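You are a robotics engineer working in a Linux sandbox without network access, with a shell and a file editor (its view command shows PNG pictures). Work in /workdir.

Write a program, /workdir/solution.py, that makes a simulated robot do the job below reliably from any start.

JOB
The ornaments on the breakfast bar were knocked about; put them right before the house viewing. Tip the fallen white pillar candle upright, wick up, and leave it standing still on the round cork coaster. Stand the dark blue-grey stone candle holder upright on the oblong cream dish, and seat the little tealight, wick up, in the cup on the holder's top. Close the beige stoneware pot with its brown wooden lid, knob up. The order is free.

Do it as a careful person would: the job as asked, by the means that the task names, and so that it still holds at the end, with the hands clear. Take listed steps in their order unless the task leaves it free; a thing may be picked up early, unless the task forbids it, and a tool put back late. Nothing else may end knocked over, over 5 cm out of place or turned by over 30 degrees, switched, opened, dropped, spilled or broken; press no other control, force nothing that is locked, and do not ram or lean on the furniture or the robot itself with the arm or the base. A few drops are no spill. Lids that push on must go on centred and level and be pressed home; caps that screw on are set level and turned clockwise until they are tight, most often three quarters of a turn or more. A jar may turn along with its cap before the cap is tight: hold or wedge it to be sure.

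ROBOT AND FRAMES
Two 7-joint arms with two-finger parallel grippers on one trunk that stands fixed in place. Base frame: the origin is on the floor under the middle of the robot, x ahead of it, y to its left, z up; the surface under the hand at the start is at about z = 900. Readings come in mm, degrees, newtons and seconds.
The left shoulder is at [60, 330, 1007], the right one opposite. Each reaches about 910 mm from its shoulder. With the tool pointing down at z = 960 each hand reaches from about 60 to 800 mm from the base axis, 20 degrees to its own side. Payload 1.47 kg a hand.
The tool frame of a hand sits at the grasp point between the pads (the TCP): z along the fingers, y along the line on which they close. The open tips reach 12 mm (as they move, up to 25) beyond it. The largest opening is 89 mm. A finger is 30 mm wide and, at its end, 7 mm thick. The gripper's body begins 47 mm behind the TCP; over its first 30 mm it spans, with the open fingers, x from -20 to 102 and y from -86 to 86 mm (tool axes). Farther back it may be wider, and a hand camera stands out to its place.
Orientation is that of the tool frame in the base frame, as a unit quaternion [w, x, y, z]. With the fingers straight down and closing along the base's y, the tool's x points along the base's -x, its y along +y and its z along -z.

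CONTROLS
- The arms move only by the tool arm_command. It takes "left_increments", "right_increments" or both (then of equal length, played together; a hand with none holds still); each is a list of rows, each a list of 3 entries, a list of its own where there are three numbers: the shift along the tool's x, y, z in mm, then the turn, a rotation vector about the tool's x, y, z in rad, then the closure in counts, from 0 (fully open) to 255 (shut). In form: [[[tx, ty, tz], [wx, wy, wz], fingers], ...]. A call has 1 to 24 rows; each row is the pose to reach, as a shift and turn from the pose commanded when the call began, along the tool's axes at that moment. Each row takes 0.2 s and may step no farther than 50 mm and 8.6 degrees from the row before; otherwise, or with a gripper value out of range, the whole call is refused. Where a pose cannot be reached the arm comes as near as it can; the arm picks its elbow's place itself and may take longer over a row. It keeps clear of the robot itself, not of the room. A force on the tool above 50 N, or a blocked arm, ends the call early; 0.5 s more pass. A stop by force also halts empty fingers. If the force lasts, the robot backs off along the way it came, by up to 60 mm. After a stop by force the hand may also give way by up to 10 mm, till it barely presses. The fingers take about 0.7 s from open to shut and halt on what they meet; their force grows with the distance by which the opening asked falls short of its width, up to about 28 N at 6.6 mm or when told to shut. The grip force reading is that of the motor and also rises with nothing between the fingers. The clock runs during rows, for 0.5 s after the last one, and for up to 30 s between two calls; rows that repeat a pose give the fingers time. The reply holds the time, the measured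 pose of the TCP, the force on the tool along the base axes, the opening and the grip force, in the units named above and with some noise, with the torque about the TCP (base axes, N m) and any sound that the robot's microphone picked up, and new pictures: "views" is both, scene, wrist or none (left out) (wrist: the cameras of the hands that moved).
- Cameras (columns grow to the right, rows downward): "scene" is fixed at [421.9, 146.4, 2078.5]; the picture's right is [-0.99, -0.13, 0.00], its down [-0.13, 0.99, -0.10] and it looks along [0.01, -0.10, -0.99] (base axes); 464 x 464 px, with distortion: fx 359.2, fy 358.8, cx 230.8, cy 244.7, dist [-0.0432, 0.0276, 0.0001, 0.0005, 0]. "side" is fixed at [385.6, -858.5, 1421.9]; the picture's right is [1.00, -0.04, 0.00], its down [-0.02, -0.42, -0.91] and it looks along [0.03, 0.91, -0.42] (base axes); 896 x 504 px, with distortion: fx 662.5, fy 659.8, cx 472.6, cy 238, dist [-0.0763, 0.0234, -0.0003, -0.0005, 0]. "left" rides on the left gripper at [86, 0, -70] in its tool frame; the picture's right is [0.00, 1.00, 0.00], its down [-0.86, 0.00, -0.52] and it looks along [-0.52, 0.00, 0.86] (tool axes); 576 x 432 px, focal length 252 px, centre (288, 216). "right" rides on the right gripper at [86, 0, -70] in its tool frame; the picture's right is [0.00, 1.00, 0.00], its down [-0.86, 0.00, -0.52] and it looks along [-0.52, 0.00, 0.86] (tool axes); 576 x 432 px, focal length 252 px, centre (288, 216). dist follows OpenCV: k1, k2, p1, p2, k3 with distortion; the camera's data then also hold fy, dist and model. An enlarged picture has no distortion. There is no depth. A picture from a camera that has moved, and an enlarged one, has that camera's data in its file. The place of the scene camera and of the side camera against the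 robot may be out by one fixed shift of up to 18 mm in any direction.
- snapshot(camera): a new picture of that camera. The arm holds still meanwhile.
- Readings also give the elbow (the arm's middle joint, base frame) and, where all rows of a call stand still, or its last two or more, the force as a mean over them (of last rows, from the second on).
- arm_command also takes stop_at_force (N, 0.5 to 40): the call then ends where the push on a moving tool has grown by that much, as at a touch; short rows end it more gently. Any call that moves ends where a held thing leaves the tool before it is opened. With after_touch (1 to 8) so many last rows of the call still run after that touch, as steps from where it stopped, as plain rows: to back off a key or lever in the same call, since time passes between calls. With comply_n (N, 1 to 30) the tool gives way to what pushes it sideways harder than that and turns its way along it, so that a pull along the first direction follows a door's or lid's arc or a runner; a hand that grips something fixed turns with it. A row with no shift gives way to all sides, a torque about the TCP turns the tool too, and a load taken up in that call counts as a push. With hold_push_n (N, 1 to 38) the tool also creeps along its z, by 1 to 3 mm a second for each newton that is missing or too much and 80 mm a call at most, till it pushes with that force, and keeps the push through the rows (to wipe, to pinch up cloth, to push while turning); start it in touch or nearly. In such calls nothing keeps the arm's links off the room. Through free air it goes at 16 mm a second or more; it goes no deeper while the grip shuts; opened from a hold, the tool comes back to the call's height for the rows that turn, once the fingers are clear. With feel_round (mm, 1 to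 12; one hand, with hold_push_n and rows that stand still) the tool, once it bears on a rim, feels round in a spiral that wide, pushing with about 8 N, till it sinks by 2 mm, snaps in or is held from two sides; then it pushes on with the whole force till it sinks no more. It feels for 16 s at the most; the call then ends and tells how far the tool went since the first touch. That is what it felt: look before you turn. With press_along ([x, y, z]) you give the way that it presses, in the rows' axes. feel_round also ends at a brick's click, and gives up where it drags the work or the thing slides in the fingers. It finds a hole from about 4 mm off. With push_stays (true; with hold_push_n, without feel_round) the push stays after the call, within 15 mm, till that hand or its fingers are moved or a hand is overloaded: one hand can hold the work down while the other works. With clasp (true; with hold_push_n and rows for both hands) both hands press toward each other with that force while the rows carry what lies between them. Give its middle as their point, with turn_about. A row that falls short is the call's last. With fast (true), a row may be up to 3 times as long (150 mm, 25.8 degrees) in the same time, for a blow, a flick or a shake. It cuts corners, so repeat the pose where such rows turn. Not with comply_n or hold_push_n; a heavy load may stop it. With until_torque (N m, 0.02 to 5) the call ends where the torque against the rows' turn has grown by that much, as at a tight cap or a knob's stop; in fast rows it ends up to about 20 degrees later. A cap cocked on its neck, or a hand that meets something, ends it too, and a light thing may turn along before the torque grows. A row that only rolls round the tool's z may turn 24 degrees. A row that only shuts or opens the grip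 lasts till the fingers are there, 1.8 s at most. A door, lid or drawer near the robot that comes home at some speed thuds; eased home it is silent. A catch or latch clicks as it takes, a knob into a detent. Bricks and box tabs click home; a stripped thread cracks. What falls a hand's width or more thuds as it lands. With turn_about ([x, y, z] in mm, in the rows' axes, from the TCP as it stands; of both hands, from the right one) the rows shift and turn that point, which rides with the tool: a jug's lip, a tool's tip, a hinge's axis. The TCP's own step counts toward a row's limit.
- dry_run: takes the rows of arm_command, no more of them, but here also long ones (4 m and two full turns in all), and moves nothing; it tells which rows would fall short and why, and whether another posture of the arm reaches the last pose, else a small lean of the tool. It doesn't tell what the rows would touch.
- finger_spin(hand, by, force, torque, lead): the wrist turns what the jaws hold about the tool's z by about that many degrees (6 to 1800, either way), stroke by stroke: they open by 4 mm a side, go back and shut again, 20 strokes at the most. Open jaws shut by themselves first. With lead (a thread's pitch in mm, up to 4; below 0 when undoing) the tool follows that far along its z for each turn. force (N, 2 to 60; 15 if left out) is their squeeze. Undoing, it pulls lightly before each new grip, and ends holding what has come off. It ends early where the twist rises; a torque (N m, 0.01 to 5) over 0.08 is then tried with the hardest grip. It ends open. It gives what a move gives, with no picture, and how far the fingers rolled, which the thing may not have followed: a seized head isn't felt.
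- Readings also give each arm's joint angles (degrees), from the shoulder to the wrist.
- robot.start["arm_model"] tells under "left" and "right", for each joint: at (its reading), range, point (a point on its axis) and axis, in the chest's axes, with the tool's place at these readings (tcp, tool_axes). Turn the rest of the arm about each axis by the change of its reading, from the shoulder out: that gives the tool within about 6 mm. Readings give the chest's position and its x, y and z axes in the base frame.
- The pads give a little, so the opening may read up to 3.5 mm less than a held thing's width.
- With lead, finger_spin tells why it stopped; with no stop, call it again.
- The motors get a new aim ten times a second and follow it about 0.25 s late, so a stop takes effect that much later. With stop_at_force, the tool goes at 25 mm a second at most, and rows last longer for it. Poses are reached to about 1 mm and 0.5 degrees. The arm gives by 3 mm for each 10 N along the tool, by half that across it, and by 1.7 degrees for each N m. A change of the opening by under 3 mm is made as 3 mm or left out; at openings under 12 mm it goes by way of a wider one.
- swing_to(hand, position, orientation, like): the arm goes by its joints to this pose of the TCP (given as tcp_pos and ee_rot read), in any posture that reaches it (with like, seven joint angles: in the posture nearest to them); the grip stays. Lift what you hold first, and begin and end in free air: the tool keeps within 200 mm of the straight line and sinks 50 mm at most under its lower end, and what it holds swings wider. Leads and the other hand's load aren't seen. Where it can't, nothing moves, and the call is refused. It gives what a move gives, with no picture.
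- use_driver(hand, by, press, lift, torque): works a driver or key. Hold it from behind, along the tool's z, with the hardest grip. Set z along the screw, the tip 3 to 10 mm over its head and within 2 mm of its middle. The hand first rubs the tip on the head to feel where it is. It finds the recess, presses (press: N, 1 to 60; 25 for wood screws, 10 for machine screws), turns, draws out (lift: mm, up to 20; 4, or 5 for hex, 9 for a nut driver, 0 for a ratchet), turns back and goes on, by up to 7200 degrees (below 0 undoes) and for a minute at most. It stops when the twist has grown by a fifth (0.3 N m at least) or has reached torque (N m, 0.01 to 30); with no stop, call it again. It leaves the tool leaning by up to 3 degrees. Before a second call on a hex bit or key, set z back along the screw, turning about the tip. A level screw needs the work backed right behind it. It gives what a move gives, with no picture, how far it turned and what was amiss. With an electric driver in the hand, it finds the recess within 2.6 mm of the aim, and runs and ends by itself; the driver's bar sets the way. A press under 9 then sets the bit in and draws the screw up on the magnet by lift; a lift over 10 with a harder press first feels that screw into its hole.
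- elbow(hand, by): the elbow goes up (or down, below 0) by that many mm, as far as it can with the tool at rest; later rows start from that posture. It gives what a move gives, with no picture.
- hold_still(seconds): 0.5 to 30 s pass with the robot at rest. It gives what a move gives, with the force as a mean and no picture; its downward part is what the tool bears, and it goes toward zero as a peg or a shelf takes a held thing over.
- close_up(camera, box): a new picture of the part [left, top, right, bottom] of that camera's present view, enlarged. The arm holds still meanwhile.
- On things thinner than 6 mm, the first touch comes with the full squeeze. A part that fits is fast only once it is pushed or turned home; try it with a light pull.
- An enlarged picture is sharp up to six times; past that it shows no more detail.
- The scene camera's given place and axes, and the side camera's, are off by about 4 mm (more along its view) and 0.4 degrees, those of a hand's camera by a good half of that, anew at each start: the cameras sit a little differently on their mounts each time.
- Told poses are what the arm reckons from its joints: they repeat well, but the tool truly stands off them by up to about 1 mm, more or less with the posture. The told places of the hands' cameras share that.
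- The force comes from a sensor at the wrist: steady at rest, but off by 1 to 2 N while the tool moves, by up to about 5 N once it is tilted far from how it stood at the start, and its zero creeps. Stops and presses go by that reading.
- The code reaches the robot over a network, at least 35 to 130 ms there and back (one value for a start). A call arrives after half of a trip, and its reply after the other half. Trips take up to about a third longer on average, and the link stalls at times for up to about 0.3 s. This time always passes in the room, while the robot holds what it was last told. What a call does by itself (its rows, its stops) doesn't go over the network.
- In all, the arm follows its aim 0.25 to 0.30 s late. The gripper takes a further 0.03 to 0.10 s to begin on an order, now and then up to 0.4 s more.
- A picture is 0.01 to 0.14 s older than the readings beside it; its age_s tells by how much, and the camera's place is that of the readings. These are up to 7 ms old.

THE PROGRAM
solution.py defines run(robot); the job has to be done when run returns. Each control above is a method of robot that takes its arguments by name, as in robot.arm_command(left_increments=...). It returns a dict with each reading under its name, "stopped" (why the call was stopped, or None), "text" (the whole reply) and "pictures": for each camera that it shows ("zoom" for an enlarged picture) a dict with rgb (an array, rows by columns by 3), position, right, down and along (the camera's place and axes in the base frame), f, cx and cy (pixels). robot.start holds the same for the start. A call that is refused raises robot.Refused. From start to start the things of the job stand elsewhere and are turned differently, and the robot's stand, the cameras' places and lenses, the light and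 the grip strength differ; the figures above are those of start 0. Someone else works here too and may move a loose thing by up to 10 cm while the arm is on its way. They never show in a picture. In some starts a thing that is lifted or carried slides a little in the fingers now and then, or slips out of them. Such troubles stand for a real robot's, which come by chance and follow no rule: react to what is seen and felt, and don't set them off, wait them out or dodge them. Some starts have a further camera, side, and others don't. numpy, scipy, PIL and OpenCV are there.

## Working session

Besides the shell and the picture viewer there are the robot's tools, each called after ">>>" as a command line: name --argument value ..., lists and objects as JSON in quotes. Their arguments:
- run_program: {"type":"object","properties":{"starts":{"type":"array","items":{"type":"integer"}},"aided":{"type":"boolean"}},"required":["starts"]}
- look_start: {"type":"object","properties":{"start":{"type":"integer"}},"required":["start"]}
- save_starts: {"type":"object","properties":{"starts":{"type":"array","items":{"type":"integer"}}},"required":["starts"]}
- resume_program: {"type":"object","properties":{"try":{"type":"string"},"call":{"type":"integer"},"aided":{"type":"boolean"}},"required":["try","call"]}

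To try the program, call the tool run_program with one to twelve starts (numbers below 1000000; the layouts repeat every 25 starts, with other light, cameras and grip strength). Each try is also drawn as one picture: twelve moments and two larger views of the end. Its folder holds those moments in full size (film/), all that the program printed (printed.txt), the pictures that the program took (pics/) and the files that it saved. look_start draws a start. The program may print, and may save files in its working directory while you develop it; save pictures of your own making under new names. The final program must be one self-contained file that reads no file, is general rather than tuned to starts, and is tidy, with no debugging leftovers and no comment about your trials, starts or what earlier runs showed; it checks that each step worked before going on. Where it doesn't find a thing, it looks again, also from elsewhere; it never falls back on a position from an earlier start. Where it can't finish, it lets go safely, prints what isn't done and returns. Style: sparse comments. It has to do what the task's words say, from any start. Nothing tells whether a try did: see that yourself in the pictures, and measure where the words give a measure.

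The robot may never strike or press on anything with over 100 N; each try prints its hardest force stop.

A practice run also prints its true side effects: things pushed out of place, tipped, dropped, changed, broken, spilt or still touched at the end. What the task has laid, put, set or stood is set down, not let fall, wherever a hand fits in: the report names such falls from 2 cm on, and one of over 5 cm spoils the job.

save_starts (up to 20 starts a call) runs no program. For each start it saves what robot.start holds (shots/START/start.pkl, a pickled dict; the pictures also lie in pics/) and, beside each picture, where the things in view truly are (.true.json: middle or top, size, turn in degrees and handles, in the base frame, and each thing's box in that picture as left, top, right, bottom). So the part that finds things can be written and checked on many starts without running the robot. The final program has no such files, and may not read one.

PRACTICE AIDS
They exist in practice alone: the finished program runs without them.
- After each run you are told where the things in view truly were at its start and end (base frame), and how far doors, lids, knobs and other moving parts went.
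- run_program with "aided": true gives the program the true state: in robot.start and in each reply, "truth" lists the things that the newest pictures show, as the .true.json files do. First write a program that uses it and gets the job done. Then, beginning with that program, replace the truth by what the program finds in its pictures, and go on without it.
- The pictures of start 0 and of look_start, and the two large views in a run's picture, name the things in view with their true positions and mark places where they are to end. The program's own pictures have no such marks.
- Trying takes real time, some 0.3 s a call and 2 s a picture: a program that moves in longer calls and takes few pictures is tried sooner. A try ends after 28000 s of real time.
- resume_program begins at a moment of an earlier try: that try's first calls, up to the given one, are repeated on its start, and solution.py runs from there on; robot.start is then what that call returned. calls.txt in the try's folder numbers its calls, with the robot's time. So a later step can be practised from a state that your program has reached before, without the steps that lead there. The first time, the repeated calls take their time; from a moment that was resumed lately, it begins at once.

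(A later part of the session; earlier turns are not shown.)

```bash
cd /workdir && cat src/d_plan.py src/e_hand.py
```

```text
@dataclass
class Style:
    """How a thing is held: widths, points on its axis, how far up the pads they lie, and the cost of each tilt."""
    width: float
    opening: float
    levels: tuple
    inset: float
    tilts: dict
    withdraw: float = 0.0


STANDING = {
    "tealight": Style(38, 54, (9.5,), 0, {0: 0, 8: 0.5, -8: 0.5, 16: 1.2, -16: 1.2, 24: 2.5, -24: 2.5}),
    "lid": Style(18, 36, (19.5,), 0, {0: 0, 9: 0.4, -9: 0.4, 17: 1.2, -17: 1.2}),
    "holder": Style(65, 82, (102,), 10, {15: 1.8, 35: 1.4, 50: 1, 65: 0.3, 75: 0}, withdraw=90),
    "candle": Style(67, 88, (92,), 12, {0: 0, -20: 0, -40: 0.2, 12: 0.6}),
}
LYING = {
    "candle": Style(67, 88, (76, 85), 12, {18: 0.5, 25: 0.2, 32: 0.05, 40: 0, 48: 0.1, 0: 4, -8: 4}),
    "holder": Style(68, 86, (98,), 10, {25: 1, 35: 1, 45: 1, 0: 0.5, -12: 0.2, -24: 0}),
}
STAND_OFF = 70.0
OVERHEAD = 1230.0
MIDDLE = np.array([460.0, 0.0, TABLE])
# Tool poses to look from, as x, y, z, yaw and tilt for the left hand; the right hand mirrors them.
HOME = (385, 430, 1280, 180, 0)
INNER_POSTS = [(385, 130, 1280, 180, 0)]
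FURTHER_POSTS = [[(540, 200, 1260, 0, 31), (655, 300, 1335, 0, 31)],
                 [(400, 60, 1260, -90, 20), (450, 300, 1260, 90, 20), (460, 640, 1300, 180, 0)]]
MARGINS = (22.0, 55.0, 95.0, 150.0)
# Costs from here on mean a collision or a pose out of reach.
TOO_COSTLY = 9.0


def style_of(thing):
    return (STANDING if thing.upright else LYING)[thing.name]


def grasps(thing):
    """Candidate tool poses on the thing, and how awkward each is."""
    style, rows = style_of(thing), []
    if thing.upright:
        count = 8 if thing.name == "holder" else 24
        aims = product(bearing(thing.R[:, 0]) + np.arange(count) * 2 * np.pi / count, style.tilts)
        askew = rot(turning(UP, thing.axis))
    else:
        # The fingers never lean toward the top, which is to come up; the camera should not see it end-on.
        aims = [(bearing(-thing.axis if tilt > 0 else thing.axis), tilt) for tilt in style.tilts]
        askew = rot(turning(unit(thing.axis * FLAT), thing.axis))
    for (yaw, tilt), level in product(aims, style.levels):
        R = askew @ aim(yaw, np.radians(tilt))
        low_corner = 0 if style.inset else np.clip(tilt * 0.8, -7, 7)
        p = thing.at(level) + (style.inset - fingertip(style.width)) * R[:, 2] + low_corner * R[:, 0]
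        rows.append((p, R, style.tilts[tilt]))
    return [np.array(column) for column in zip(*rows)]


class Route:
    """Ways to carry a thing from tool poses (p, R) to its goal: low, and round or over what stands between."""

    def __init__(self, world, thing, goal, p, R, turn=0, margin=0, withdraw=0):
        self.world, self.thing, self.R, self.turn, self.margin = world, thing, R, turn, margin
        self.tipping = turning(thing.axis, goal.axis)
        self.sweep = norm(thing.spheres()[:, :2] - thing.middle[:2]).max() + 40
        self.offset = p - thing.middle
        self.start = np.broadcast_to(thing.middle, p.shape)
        self.clear = self.start - withdraw * unit(R[..., 2] * FLAT)
        self.end = np.broadcast_to(goal.middle, p.shape)
        self.bow = self.detour(thing.middle, goal.middle)

    def floor(self, places):
        level = np.full(places.shape[:-1], TABLE)
        for other in self.world.besides(self.thing.name):
            gap = other.distance(places * FLAT + UP * other.middle[2]) - self.sweep
            level = np.maximum(level, other.top + 20 - 1.5 * np.maximum(gap, 0))
        return level

    def detour(self, start, end):
        sizes = np.array([0, 0.12, -0.12, 0.24, -0.24, 0.36, -0.36])
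        bows, k = scaled(sizes, np.cross(UP, end - start)), np.linspace(0, 1, 21)
        places = (start + scaled(k, end - start) + scaled(np.sin(np.pi * k), bows[:, None])) * FLAT
        crowded = np.maximum(self.sweep + 30 - self.world.clutter(places + UP * (TABLE + 60)), 0)
        off_bar = np.maximum(min(start[0], end[0], 350) - places[..., 0], 0)
        rise = np.maximum(self.floor(places) - TABLE - MARGINS[0], 0)
        return bows[((rise + 4 * crowded + 20 * off_bar).mean(1) + 30 * np.abs(sizes)).argmin()]

    def stage(self, middle, progress):
        Q = rot(scaled(self.turn * progress, UP)) @ rot(self.tipping * progress)
        return middle + apply(Q, self.offset), Q @ self.R, middle, Q

    def above(self, place, progress, margin):
        level = np.maximum(self.floor(place), TABLE + margin) + self.thing.height / 2
        return self.stage(place * FLAT + scaled(level, UP), progress)

    def lift(self):
        return [self.above(place, 0, MARGINS[0]) for place in (self.start, self.clear)]

    def travel(self):
        count = int(max(8, np.max(norm(self.end - self.clear)) / 30))
        return [self.above(self.clear + (self.end - self.clear) * k + np.sin(np.pi * k) * self.bow, k, self.margin)
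                for k in np.linspace(0, 1, count + 1)]

    def landing(self):
        return self.stage(self.end, 1)


class Planner:
    def __init__(self, world, arm):
        self.world, self.arm = world, arm

    def risk(self, q, opening, skip=(), fingers=True):
        points, axes, p, R = self.arm.forward(q)
        tool = tool_spheres(opening)
        if not fingers:
            tool = tool[tool[:, 2] < fingertip(opening) - 10]
        hand = self.world.nearness(p[:, None] + tool[:, :3] @ inverse(R), tool[:, 3:], skip)
        links = self.world.nearness(*arm_spheres(points, axes))
        return 5 * np.maximum(hand, links) + self.arm.strain(q, points[:, 3], points[:, 5])

    def step(self, q, p, R, *context, **options):
        moved, miss = self.arm.follow(q, p, R, 4)
        jump = np.maximum(np.abs(moved - q).max(1) - 0.6, 0)
        return moved, self.risk(moved, *context, **options) + np.maximum(miss - 2, 0) + 5 * jump

    def reach(self, p, R, opening):
        """Postures for tool poses: which pose each is for, its joints and its cost."""
        swivels = np.radians([-50, -15, 20])
        which = np.repeat(np.arange(len(p)), len(swivels))
        q, miss = self.arm.postures(p[which], R[which], np.tile(swivels, len(p)))
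        return which, q, self.risk(q, opening) + np.maximum(miss - 2, 0)

    def ascent(self, q, p, R, home):
        """The posture in free air overhead that has the safest straight way down and swing home."""
        backs = np.array([90.0, 0, 170, -80])
        ends = p * FLAT + UP * max(OVERHEAD, p[2]) - scaled(backs, unit((p - self.arm.shoulder) * FLAT))
        q, cost = np.tile(q, (len(ends), 1)), np.arange(len(ends)) * 0.2
        for k in np.linspace(0.125, 1, 8):
            q, risk = self.step(q, p + (ends - p) * k, R, WIDE_OPEN)
            cost = cost + risk
        for k in np.linspace(0.1, 0.9, 9):
            cost = cost + self.risk(q + (home - q) * k, WIDE_OPEN) / 3
        return q[cost.argmin()], ends[cost.argmin()]

    def carry(self, thing, goal, onto, q, p, R, style, withdraw=0):
        """The cheapest route for each grasp: its cost, turn and margin."""
        turns, margins = np.array(list(product(np.radians(np.arange(-180, 181, 22.5)), MARGINS))).T
        n, m = len(q), len(turns)
        q, p, R = (np.repeat(a, m, 0) for a in (q, p, R))
        turns, margins = np.tile(turns, n), np.tile(margins, n)
        route = Route(self.world, thing, goal, p, R, turns, margins, withdraw)
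        load = thing.spheres()
        cost = np.zeros(len(q))
        for index, (p, R, middle, Q) in enumerate(route.travel()):
            q, risk = self.step(q, p, R, style.width, [thing.name])
            if index:
                centres = middle[:, None] + (load[:, :3] - thing.middle) @ inverse(Q)
                risk += 5 * self.world.nearness(centres, load[:, 3:], [thing.name])
            cost = np.maximum(cost, risk)
        p, R, middle, Q = route.landing()
        centres = (middle + 12 * UP)[:, None] + (load[:, :3] - thing.middle) @ inverse(Q)
        cost = np.maximum(cost, 5 * self.world.nearness(centres, load[:, 3:], [thing.name, onto]))
        for back in (0, STAND_OFF):
            q, risk = self.step(q, p - back * R[..., 2], R, style.width + 12, [thing.name, onto], fingers=False)
            cost = np.maximum(cost, risk)
        cost += 0.08 * np.abs(turns) + margins / 150
        best = np.arange(n) * m + cost.reshape(n, m).argmin(1)
        return cost[best], turns[best], margins[best]

    def pick(self, thing, goal, onto):
        """The cheapest grasp that also gets the thing to its goal: cost, number and stand-off posture."""
        style = style_of(thing)
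        p, R, effort = grasps(thing)
        for tried in self.world.blocked[thing.name]:
            effort = effort + 4 * np.exp(-(norm(rotvec(R @ tried.T)) / 0.5) ** 2)
        which, q, cost = self.reach(p, R, style.opening)
        p, R, effort = p[which], R[which], effort[which]
        back, risk = self.step(q, p - STAND_OFF * R[..., 2], R, style.opening)
        cost = np.maximum(cost, risk) + effort
        if cost.min() > 2 * TOO_COSTLY:
            return cost.min(), None, None
        order = np.argsort(cost)
        order = order[cost[order] < cost.min() + 4]
        order = order[np.unique(np.round(np.linspace(0, 1, 14) ** 2 * (len(order) - 1)).astype(int))]
        total = cost[order] + self.carry(thing, goal, onto, q[order], p[order], R[order], style, style.withdraw)[0]
        best = order[total.argmin()]
        return total.min(), which[best], back[best]


class Setback(Exception):
    """A step did not go as planned."""


class Blocked(Setback):
    """An arm did not get where it was sent."""


class Link:
    """The robot and its newest readings."""

    def __init__(self, robot):
        self.robot, self.readings = robot, dict(robot.start)

    def call(self, control, **arguments):
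        try:
            reply = getattr(self.robot, control)(**arguments)
        except self.robot.Refused as refusal:
            raise Blocked(f"{control} was refused: {refusal}")
        self.readings.update(reply)
        return reply

    def motion(self, control, **arguments):
        """Gives the reason, in short, if the motion was stopped."""
        stopped = self.call(control, **arguments)["stopped"]
        return stopped and stopped.split(";")[0]


class Hand:
    def __init__(self, link, side, world):
        self.link, self.side, self.closure = link, side, 0
        self.arm = Kinematics(link.readings["arm_model"][side], link.readings["chest position"])
        self.planner = Planner(world, self.arm)
        self.mount, self.bar_tone = CAMERA_PLACE, None
        self.load = self.style = None
        self.home, _ = self.post(*HOME)

    def reading(self, name):
        return np.array(self.link.readings[f"{self.side}_{name}"], float)

    @property
    def p(self):
        return self.reading("tcp_pos")

    @property
    def R(self):
        return Rotation.from_quat(np.roll(self.reading("ee_rot"), -1)).as_matrix()

    @property
    def q(self):
        return np.radians(self.reading("joint angles"))

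    @property
    def width(self):
        return float(self.reading("grip_width"))

    @property
    def held(self):
        return Thing(self.load.name, self.p + self.R @ self.load.foot, self.R @ self.load.R)

    @property
    def loaded(self):
        return self.load is not None and self.width > self.style.width - 8

    @property
    def lowest_tip(self):
        return self.p[2] + fingertip(self.width) * self.R[2, 2] - 15 * abs(self.R[2, 0])

    def hold(self, thing):
        self.load = Thing(thing.name, (thing.foot - self.p) @ self.R, self.R.T @ thing.R)

    def shot(self):
        picture = self.link.call("snapshot", camera=self.side)["pictures"][self.side]
        return picture, self.p, self.R, self.width

    def look(self, shot=None):
        return View(*(shot or self.shot()), self.mount, self.bar_tone)

    def zoom(self, view, point, span):
        """An enlarged view, span mm high, of a point in the present view."""
        pixel = view.project(point)
        half = np.array([4 / 3, 1]) * span * view.f / norm(point - view.eye) / 2
        middle = np.clip([pixel.real, pixel.imag], half, view.free.shape[::-1] - half)
        box = np.r_[middle - half, middle + half].round().astype(int).tolist()
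        picture = self.link.call("close_up", camera=self.side, box=box)["pictures"]["zoom"]
        return self.look((picture, self.p, self.R, self.width))

    def calibrate(self):
        shots = [self.shot()]
        self.go_home()
        shots.append(self.shot())
        self.mount = camera_mount([shot[0] for shot in shots])
        self.bar_tone = np.median(np.concatenate([self.look(shot).bar_tones() for shot in shots]), 0)

    def play(self, poses, **options):
        p, R = self.p, self.R
        rows = [[((a - p) @ R).tolist(), rotvec(R.T @ b).tolist(), self.closure] for a, b in poses]
        return self.link.motion("arm_command", **{f"{self.side}_increments": rows}, **options)

    def move(self, poses, pace=30.0, **options):
        """Passes through tool poses, easing in and out; gives the reason if it was stopped."""
        places, axes = (np.array(column) for column in zip((self.p, self.R), *(pose[:2] for pose in poses)))
        turns = rotvec(axes[1:] @ inverse(axes[:-1]))
        marks = np.r_[0, np.cumsum(np.maximum(norm(np.diff(places, axis=0)) / pace, norm(turns) / 0.125) + 1e-6)]
        speeds = np.r_[0.5, np.ones(int(marks[-1])), 0.5]
        at = np.cumsum(speeds) / speeds.sum() * marks[-1]
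        legs = np.clip(np.searchsorted(marks, at) - 1, 0, len(turns) - 1)
        parts = (at - marks[legs]) / np.diff(marks)[legs]
        rows = [(places[i] + (places[i + 1] - places[i]) * k, rot(turns[i] * k) @ axes[i]) for i, k in zip(legs, parts)]
        rows.append(rows[-1])
        size = int(np.ceil(len(rows) / np.ceil(len(rows) / 20)))
        for first in range(0, len(rows), size):
            stopped = self.play(rows[first:first + size], **options)
            if stopped:
                return stopped
        return None

    def go(self, poses, within=6, **options):
        stopped = self.move(poses, **options)
        if stopped or norm(self.p - poses[-1][0]) > within:
            raise Blocked(stopped or f"the {self.side} arm fell short")

    def fingers(self, opening):
        self.closure = int(np.clip(round((89.5 - opening) / 0.3535), 0, 255))
        self.play([(self.p, self.R)] * 3)

    def let_go(self):
        self.load = None
        self.fingers(self.style.opening)
        self.move([(self.p - STAND_OFF * self.R[:, 2], self.R)], pace=20)

    def swing(self, q):
        _, _, p, R = self.arm.forward(q[None])
        orientation = np.roll(Rotation.from_matrix(R[0]).as_quat(), 1)
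        stopped = self.link.motion("swing_to", hand=self.side, position=p[0].tolist(),
                                   orientation=orientation.tolist(), like=np.degrees(q).tolist())
        if stopped:
            raise Blocked(stopped)

    def post(self, x, y, z, yaw, tilt):
        """The posture for a place to look from, and its cost."""
        side = np.sign(self.arm.shoulder[1])
        _, q, cost = self.planner.reach(np.array([[x, side * y, z]]), aim(*np.radians([[side * yaw], [tilt]])), WIDE_OPEN)
        return q[cost.argmin()], cost.min()

    def go_home(self):
        if self.p[2] < OVERHEAD - 10:
            _, overhead = self.planner.ascent(self.q, self.p, self.R, self.home)
            self.move([(overhead, self.R)])
        if self.p[2] < OVERHEAD - 80:
            self.go([(self.p * FLAT + UP * OVERHEAD, self.R)], within=120)
        if self.closure:
            self.fingers(90)
        if np.abs(self.q - self.home).max() > 0.1:
            self.swing(self.home)
```

```bash
cd /workdir && cat src/a_kin.py src/b_world.py
```

```text
from contextlib import suppress
from dataclasses import dataclass, replace
from itertools import product

import cv2
import numpy as np
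from scipy import ndimage
from scipy.spatial.transform import Rotation

TABLE = 900.0
UP = np.array([0.0, 0.0, 1.0])
FLAT = np.array([1.0, 1.0, 0.0])
WIDE_OPEN = 88.8


def norm(v):
    return np.linalg.norm(v, axis=-1)


def unit(v):
    v = np.asarray(v, float)
    return v / (norm(v)[..., None] + 1e-12)


def scaled(amount, v):
    return np.asarray(amount, float)[..., None] * v


def rot(v):
    v = np.asarray(v, float)
    return Rotation.from_rotvec(v.reshape(-1, 3)).as_matrix().reshape(v.shape + (3,))


def rotvec(R):
    return Rotation.from_matrix(R.reshape(-1, 3, 3)).as_rotvec().reshape(R.shape[:-1])


def apply(R, v):
    return np.einsum("...ij,...j->...i", R, v)


def inverse(R):
    return np.swapaxes(R, -1, -2)


def heading(yaw):
    return np.stack([np.cos(yaw), np.sin(yaw), np.zeros_like(yaw, float)], -1)


def bearing(v):
    return np.arctan2(v[..., 1], v[..., 0])


def aim(yaw, tilt):
    """Tool axes with the camera on the side of yaw and the fingers tilted that way."""
    return rot(scaled(yaw, UP)) @ rot(scaled(tilt, [0, -1, 0])) @ np.diag([1.0, -1, -1])


def turning(one, other):
    """The rotation vector that takes one direction to the other."""
    return np.arccos(np.clip(one @ other, -1, 1)) * unit(np.cross(one, other) + [1e-9, 0, 0])


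def grid(low, high, step):
    xs, ys = (np.arange(a, b, step) for a, b in zip(low, high))
    return np.stack(np.meshgrid(xs, ys, [0.0], indexing="ij"), -1)[:, :, 0]


def fingertip(opening):
    """How far the tips reach beyond the TCP: they swing on 55 mm links."""
    return np.sqrt(55.0 ** 2 - (opening / 2 - 8.9) ** 2) - 30.0


class Kinematics:
    def __init__(self, model, chest):
        self.at = np.radians(model["at"])
        self.low, self.high = np.radians(model["range"]).T
        self.point = np.array(model["point"]) + chest
        self.axis = unit(model["axis"])
        self.tcp = np.array(model["tcp"]) + chest
        self.tool = Rotation.from_matrix(np.array(model["tool_axes"]).T).as_matrix()
        self.shoulder = self.point[0]

    def forward(self, q):
        R, t = np.tile(np.eye(3), (len(q), 1, 1)), np.zeros((len(q), 3))
        turns = rot(scaled(q - self.at, self.axis))
        points, axes = [], []
        for i in range(7):
            points.append(R @ self.point[i] + t)
            axes.append(R @ self.axis[i])
            R = R @ turns[:, i]
            t = points[i] - R @ self.point[i]
        return np.stack(points, 1), np.stack(axes, 1), R @ self.tcp + t, R @ self.tool

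    def follow(self, q, p, R, rounds):
        """Least joint motion to the poses, as the arm does it; also gives the miss in mm."""
        for _ in range(rounds):
            points, axes, here, facing = self.forward(q)
            error = np.hstack([(p - here) / 250, rotvec(R @ inverse(facing))])
            J = np.concatenate([np.cross(axes, here[:, None] - points) / 250, axes], 2)
            step = apply(J, np.linalg.solve(inverse(J) @ J + 1e-3 * np.eye(6), error[..., None])[..., 0])
            step /= np.maximum(1, np.abs(step).max(1, keepdims=True) / 0.5)
            q = np.clip(q + step, self.low, self.high)
        return q, 250 * norm(error)

    def postures(self, p, R, swivel):
        """Elbow-up postures for the poses, with the elbow swung aside by about swivel."""
        q = np.tile(np.radians([0.0, 0, 0, 100, 0, 60, 0]), (len(p), 1))
        q[:, 0] = bearing(p - 200 * R[:, :, 2] - self.shoulder) * self.axis[0, 2] + swivel
        q[:, 2] = -swivel
        _, axes, _, facing = self.forward(q)
        roll = (rotvec(R @ inverse(facing)) * axes[:, 6]).sum(1)
        q[:, 6] = np.clip(roll, self.low[6], self.high[6])
        return self.follow(q, p, R, 14)

    def strain(self, q, elbow, wrist):
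        """A cost for joints near their ends, a low or inward elbow, and a wrist near either arm's column."""
        room = np.degrees(np.minimum(q - self.low, self.high - q))
        room[:, 3] = np.minimum(room[:, 3], np.degrees(q[:, 3]) - 22)
        low = self.shoulder[2] + 40 - elbow[:, 2]
        inward = (self.shoulder[1] - elbow[:, 1]) * np.sign(self.shoulder[1]) - 260
        gaps = norm((wrist[:, None] - self.shoulder * [(1, 1, 1), (1, -1, 1)]) * FLAT) - (120, 245)
        return 4 * np.exp(-room / 7).sum(1) + np.exp(low / 50) + np.exp(inward / 30) + 4 * np.exp(-gaps / 14).sum(1)


class Part:
    """A convex body from rings of (radius, height, how plainly the ring shows as a crease)."""

    def __init__(self, sides, profile, stretch=(0, 0, 0), turn=0):
        radius, height, crease = np.array(profile, float).T
        around = heading(np.radians((np.arange(sides) + 0.5) * 360 / sides + turn))
        rings = scaled(radius[:, None] / np.cos(np.pi / sides), around) + scaled(height[:, None], UP)
        rings += np.sign(around) * stretch
        across, upward = np.roll(rings, -1, 1) - rings, np.diff(rings, axis=0)
        walls, cap = unit(np.cross(across[:-1], upward)), np.tile(UP, (1, sides, 1))
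        faces = np.concatenate([-cap, walls, cap])
        starts, spans, one, other = (np.concatenate(pair).reshape(-1, 3) for pair in (
            (rings, rings[:-1]), (across, upward), (faces[:-1], np.roll(walls, 1, 1)), (faces[1:], walls)))
        counts = np.ceil(norm(spans) / (norm(np.ptp(rings, axis=(0, 1))) / 24)).astype(int)
        edge = np.repeat(np.arange(len(spans)), counts)
        along = np.concatenate([(np.arange(n) + 0.5) / n for n in counts])
        self.corners = rings.reshape(-1, 3)
        self.points = starts[edge] + scaled(along, spans[edge])
        self.spans = spans[edge] / counts[edge, None]
        self.normals = np.stack([one[edge], other[edge]])
        self.crease = np.r_[np.repeat(crease, sides), np.zeros(upward.size // 3)][edge]

    def showing(self, eye):
        """How plainly each edge point shows from there."""
        one, other = (self.normals * (eye - self.points)).sum(-1) > 0
        return np.where(one != other, 1.0, one * self.crease)


PARTS = {
    "candle": [Part(48, [(34, 0, 0.5), (34, 114.5, 0.3)])],
    "dish": [Part(32, [(20, 0, 0), (32.5, 12, 0), (32.5, 14, 0)], stretch=(62.5, 27.5, 0))],
    "holder": [Part(6, [(33.1, 0, 0), (33.1, 44, 0), (27, 62, 0)], turn=22),
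               Part(8, [(20, 62, 0), (25.9, 69, 0), (29.4, 80, 0), (31.9, 100, 0), (31.5, 111, 0), (27.8, 121, 0.2),
                        (23.9, 124, 0), (19.6, 124, 1)])],
    "pot": [Part(32, [(39.2, 0, 0), (39.8, 73, 0.7), (35.5, 73, 0.7)])],
    "coaster": [Part(32, [(49.7, 0, 0), (49.7, 4, 0)])],
    "lid": [Part(24, [(41.3, 5.3, 0), (41.3, 14, 0.2)]), Part(16, [(6, 16.5, 0), (9.2, 25, 0), (5.9, 32, 0.3)])],
    "tealight": [Part(32, [(18.5, 0, 0), (18.9, 15.3, 1)])],
}
# Each thing's bulk as discs (radius, from, to) along its axis, measured from its foot.
DISCS = {
    "candle": [(34, 0, 117)],
    "coaster": [(50, 0, 6)],
    "holder": [(38, 0, 62), (33, 62, 124)],
    "dish": [(64, 0, 16)],
    "tealight": [(19, 0, 17)],
    "lid": [(42, 0, 16.5), (9.5, 16.5, 32)],
    "pot": [(40, 0, 75)],
}
TRAYS = {"coaster", "dish"}


@dataclass
class Goal:
    """What a thing belongs on, how high its foot then is, and by how many mm and degrees it may be off."""
    onto: str
    rise: float
    aside: float
    lean: float


GOALS = {"candle": Goal("coaster", 6, 10, 5), "lid": Goal("pot", 70, 4, 2.5),
         "holder": Goal("dish", 6, 10, 5), "tealight": Goal("holder", 107, 5, 8)}


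@dataclass
class Thing:
    name: str
    foot: np.ndarray
    R: np.ndarray

    @property
    def parts(self):
        return PARTS[self.name]

    @property
    def axis(self):
        return self.R[:, 2]

    @property
    def height(self):
        return self.parts[-1].corners[:, 2].max()

    @property
    def middle(self):
        return self.at(self.height / 2)

    @property
    def top(self):
        return max(self.placed(part.corners)[:, 2].max() for part in self.parts)

    @property
    def radius(self):
        return DISCS[self.name][0][0]

    @property
    def lean(self):
        return np.degrees(norm(turning(self.axis, UP)))

    @property
    def upright(self):
        return self.lean < 55

    def at(self, height):
        return self.foot + scaled(height, self.axis)

    def placed(self, points):
        return self.foot + points @ self.R.T

    def moved(self, shift, turn=np.eye(3), pivot=None):
        pivot = self.middle if pivot is None else pivot
        return replace(self, foot=pivot + turn @ (self.foot - pivot) + shift, R=turn @ self.R)

    def reversed(self):
        return self.moved(0, rot(np.pi * self.R[:, 1]))

    def distance(self, points):
        x, y, along = np.moveaxis((points - self.foot) @ self.R, -1, 0)
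        across = np.hypot(np.maximum(np.abs(x) - 37, 0) if self.name == "dish" else x, y)
        gaps = []
        for radius, low, high in DISCS[self.name]:
            out, over = across - radius, np.maximum(low - along, along - high)
            gaps.append(np.hypot(np.maximum(out, 0), np.maximum(over, 0)) + np.minimum(np.maximum(out, over), 0))
        return np.min(gaps, 0)

    def spheres(self):
        rows = []
        for radius, low, high in DISCS[self.name]:
            size = min(radius, high - low, 16) / 2
            ring = heading(np.arange(8) * np.pi / 4) @ self.R.T * (radius - size)
            for level in np.linspace(low + size, high - size, 1 + int((high - low) // 35)):
                rows += [[*point, size, 5] for point in self.at(level) + ring]
        return np.array(rows)


def goal_on(under, name):
    return Thing(name, under.at(GOALS[name].rise), np.eye(3))


def tool_spheres(opening):
    """The hand as rows of x, y, z, radius and the gap that counts as near."""
    h, tip = opening / 2, fingertip(opening)
    half = [(x, h + 3.5, tip - 3.5, 3.5, 1.5) for x in (-11.5, 0, 11.5)]
    half += [(x, h + 6.5, tip - 18, 6.5, 1.5) for x in (-9, 9)]
    half += [(0, h + 14, tip - 40, 14, 2), (0, h + 28, tip - 62, 12, 4), (0, h + 30, tip - 80, 12, 4),
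             (0, 28, -69, 22, 2), (0, 22, -100, 30, 5), (0, 14, -135, 38, 8)]
    middle = [(0, 0, -69, 22, 2), (0, 0, -185, 45, 10), (0, 0, -250, 50, 12), (-45, 0, -86, 21, 5),
              (-45, 0, -108, 21, 5), (88, 0, -78, 22, 5), (55, 0, -108, 12, 5)]
    return np.array(half + [(x, -y, *rest) for x, y, *rest in half] + middle, float)


def arm_spheres(points, axes):
    wrist, forearm = points[:, 5], points[:, 3] - points[:, 5]
    centres = [wrist + 40 * axes[:, 5], wrist - 40 * axes[:, 5]] + [wrist + k * forearm for k in (0.25, 0.5, 0.75, 1)]
    return np.stack(centres, 1), np.array([[50, 12]] * 2 + [[62, 15]] * 4, float)


class World:
    def __init__(self):
        self.things = {}
        self.blocked = {name: [] for name in GOALS}
        self.clutter = lambda points: np.full(points.shape[:-1], 500.0)

    def besides(self, *names):
        return [thing for name, thing in self.things.items() if name not in names]

    def gap(self, points, skip=()):
        return np.min([points[..., 2] - TABLE] + [thing.distance(points) for thing in self.besides(*skip)], 0)

    def nearness(self, centres, sizes, skip=()):
        """About 1 where a sphere touches something, toward 0 where all are well clear."""
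        radius, near = sizes[..., 0], sizes[..., 1]
        depth = np.maximum((radius - self.gap(centres, skip)) / near, (radius - self.clutter(centres) - 5) / np.maximum(near, 9))
        return np.where(depth > 0, 1 + depth, np.exp(np.minimum(depth, 0))).max(-1)

    def in_sight(self, point, eye, skip):
        line = point + scaled(np.linspace(0, 1, 80), eye - point)
        return min(self.gap(line, skip).min(), self.clutter(line).min()) > 10

    def goal(self, name):
        return goal_on(self.things[GOALS[name].onto], name)

    def in_place(self, name):
        goal = GOALS[name]
        if name not in self.things or goal.onto not in self.things:
            return False
        off = self.things[name].foot - self.goal(name).foot
        return norm(off * FLAT) < goal.aside and abs(off[2]) < 6 and self.things[name].lean < goal.lean

    def free_spots(self, name, near):
        """The named thing upright at places with room all round, the nearest first."""
        spots = grid((380, -250), (640, 400), 40).reshape(-1, 3)
        probes = spots + UP * (TABLE + 45)
        spots = spots[np.min([self.clutter(probes)] + [thing.distance(probes) for thing in self.besides(name)], 0) > 110]
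        return [Thing(name, spot + UP * TABLE, np.eye(3)) for spot in spots[np.argsort(norm((spots - near) * FLAT))]]
```

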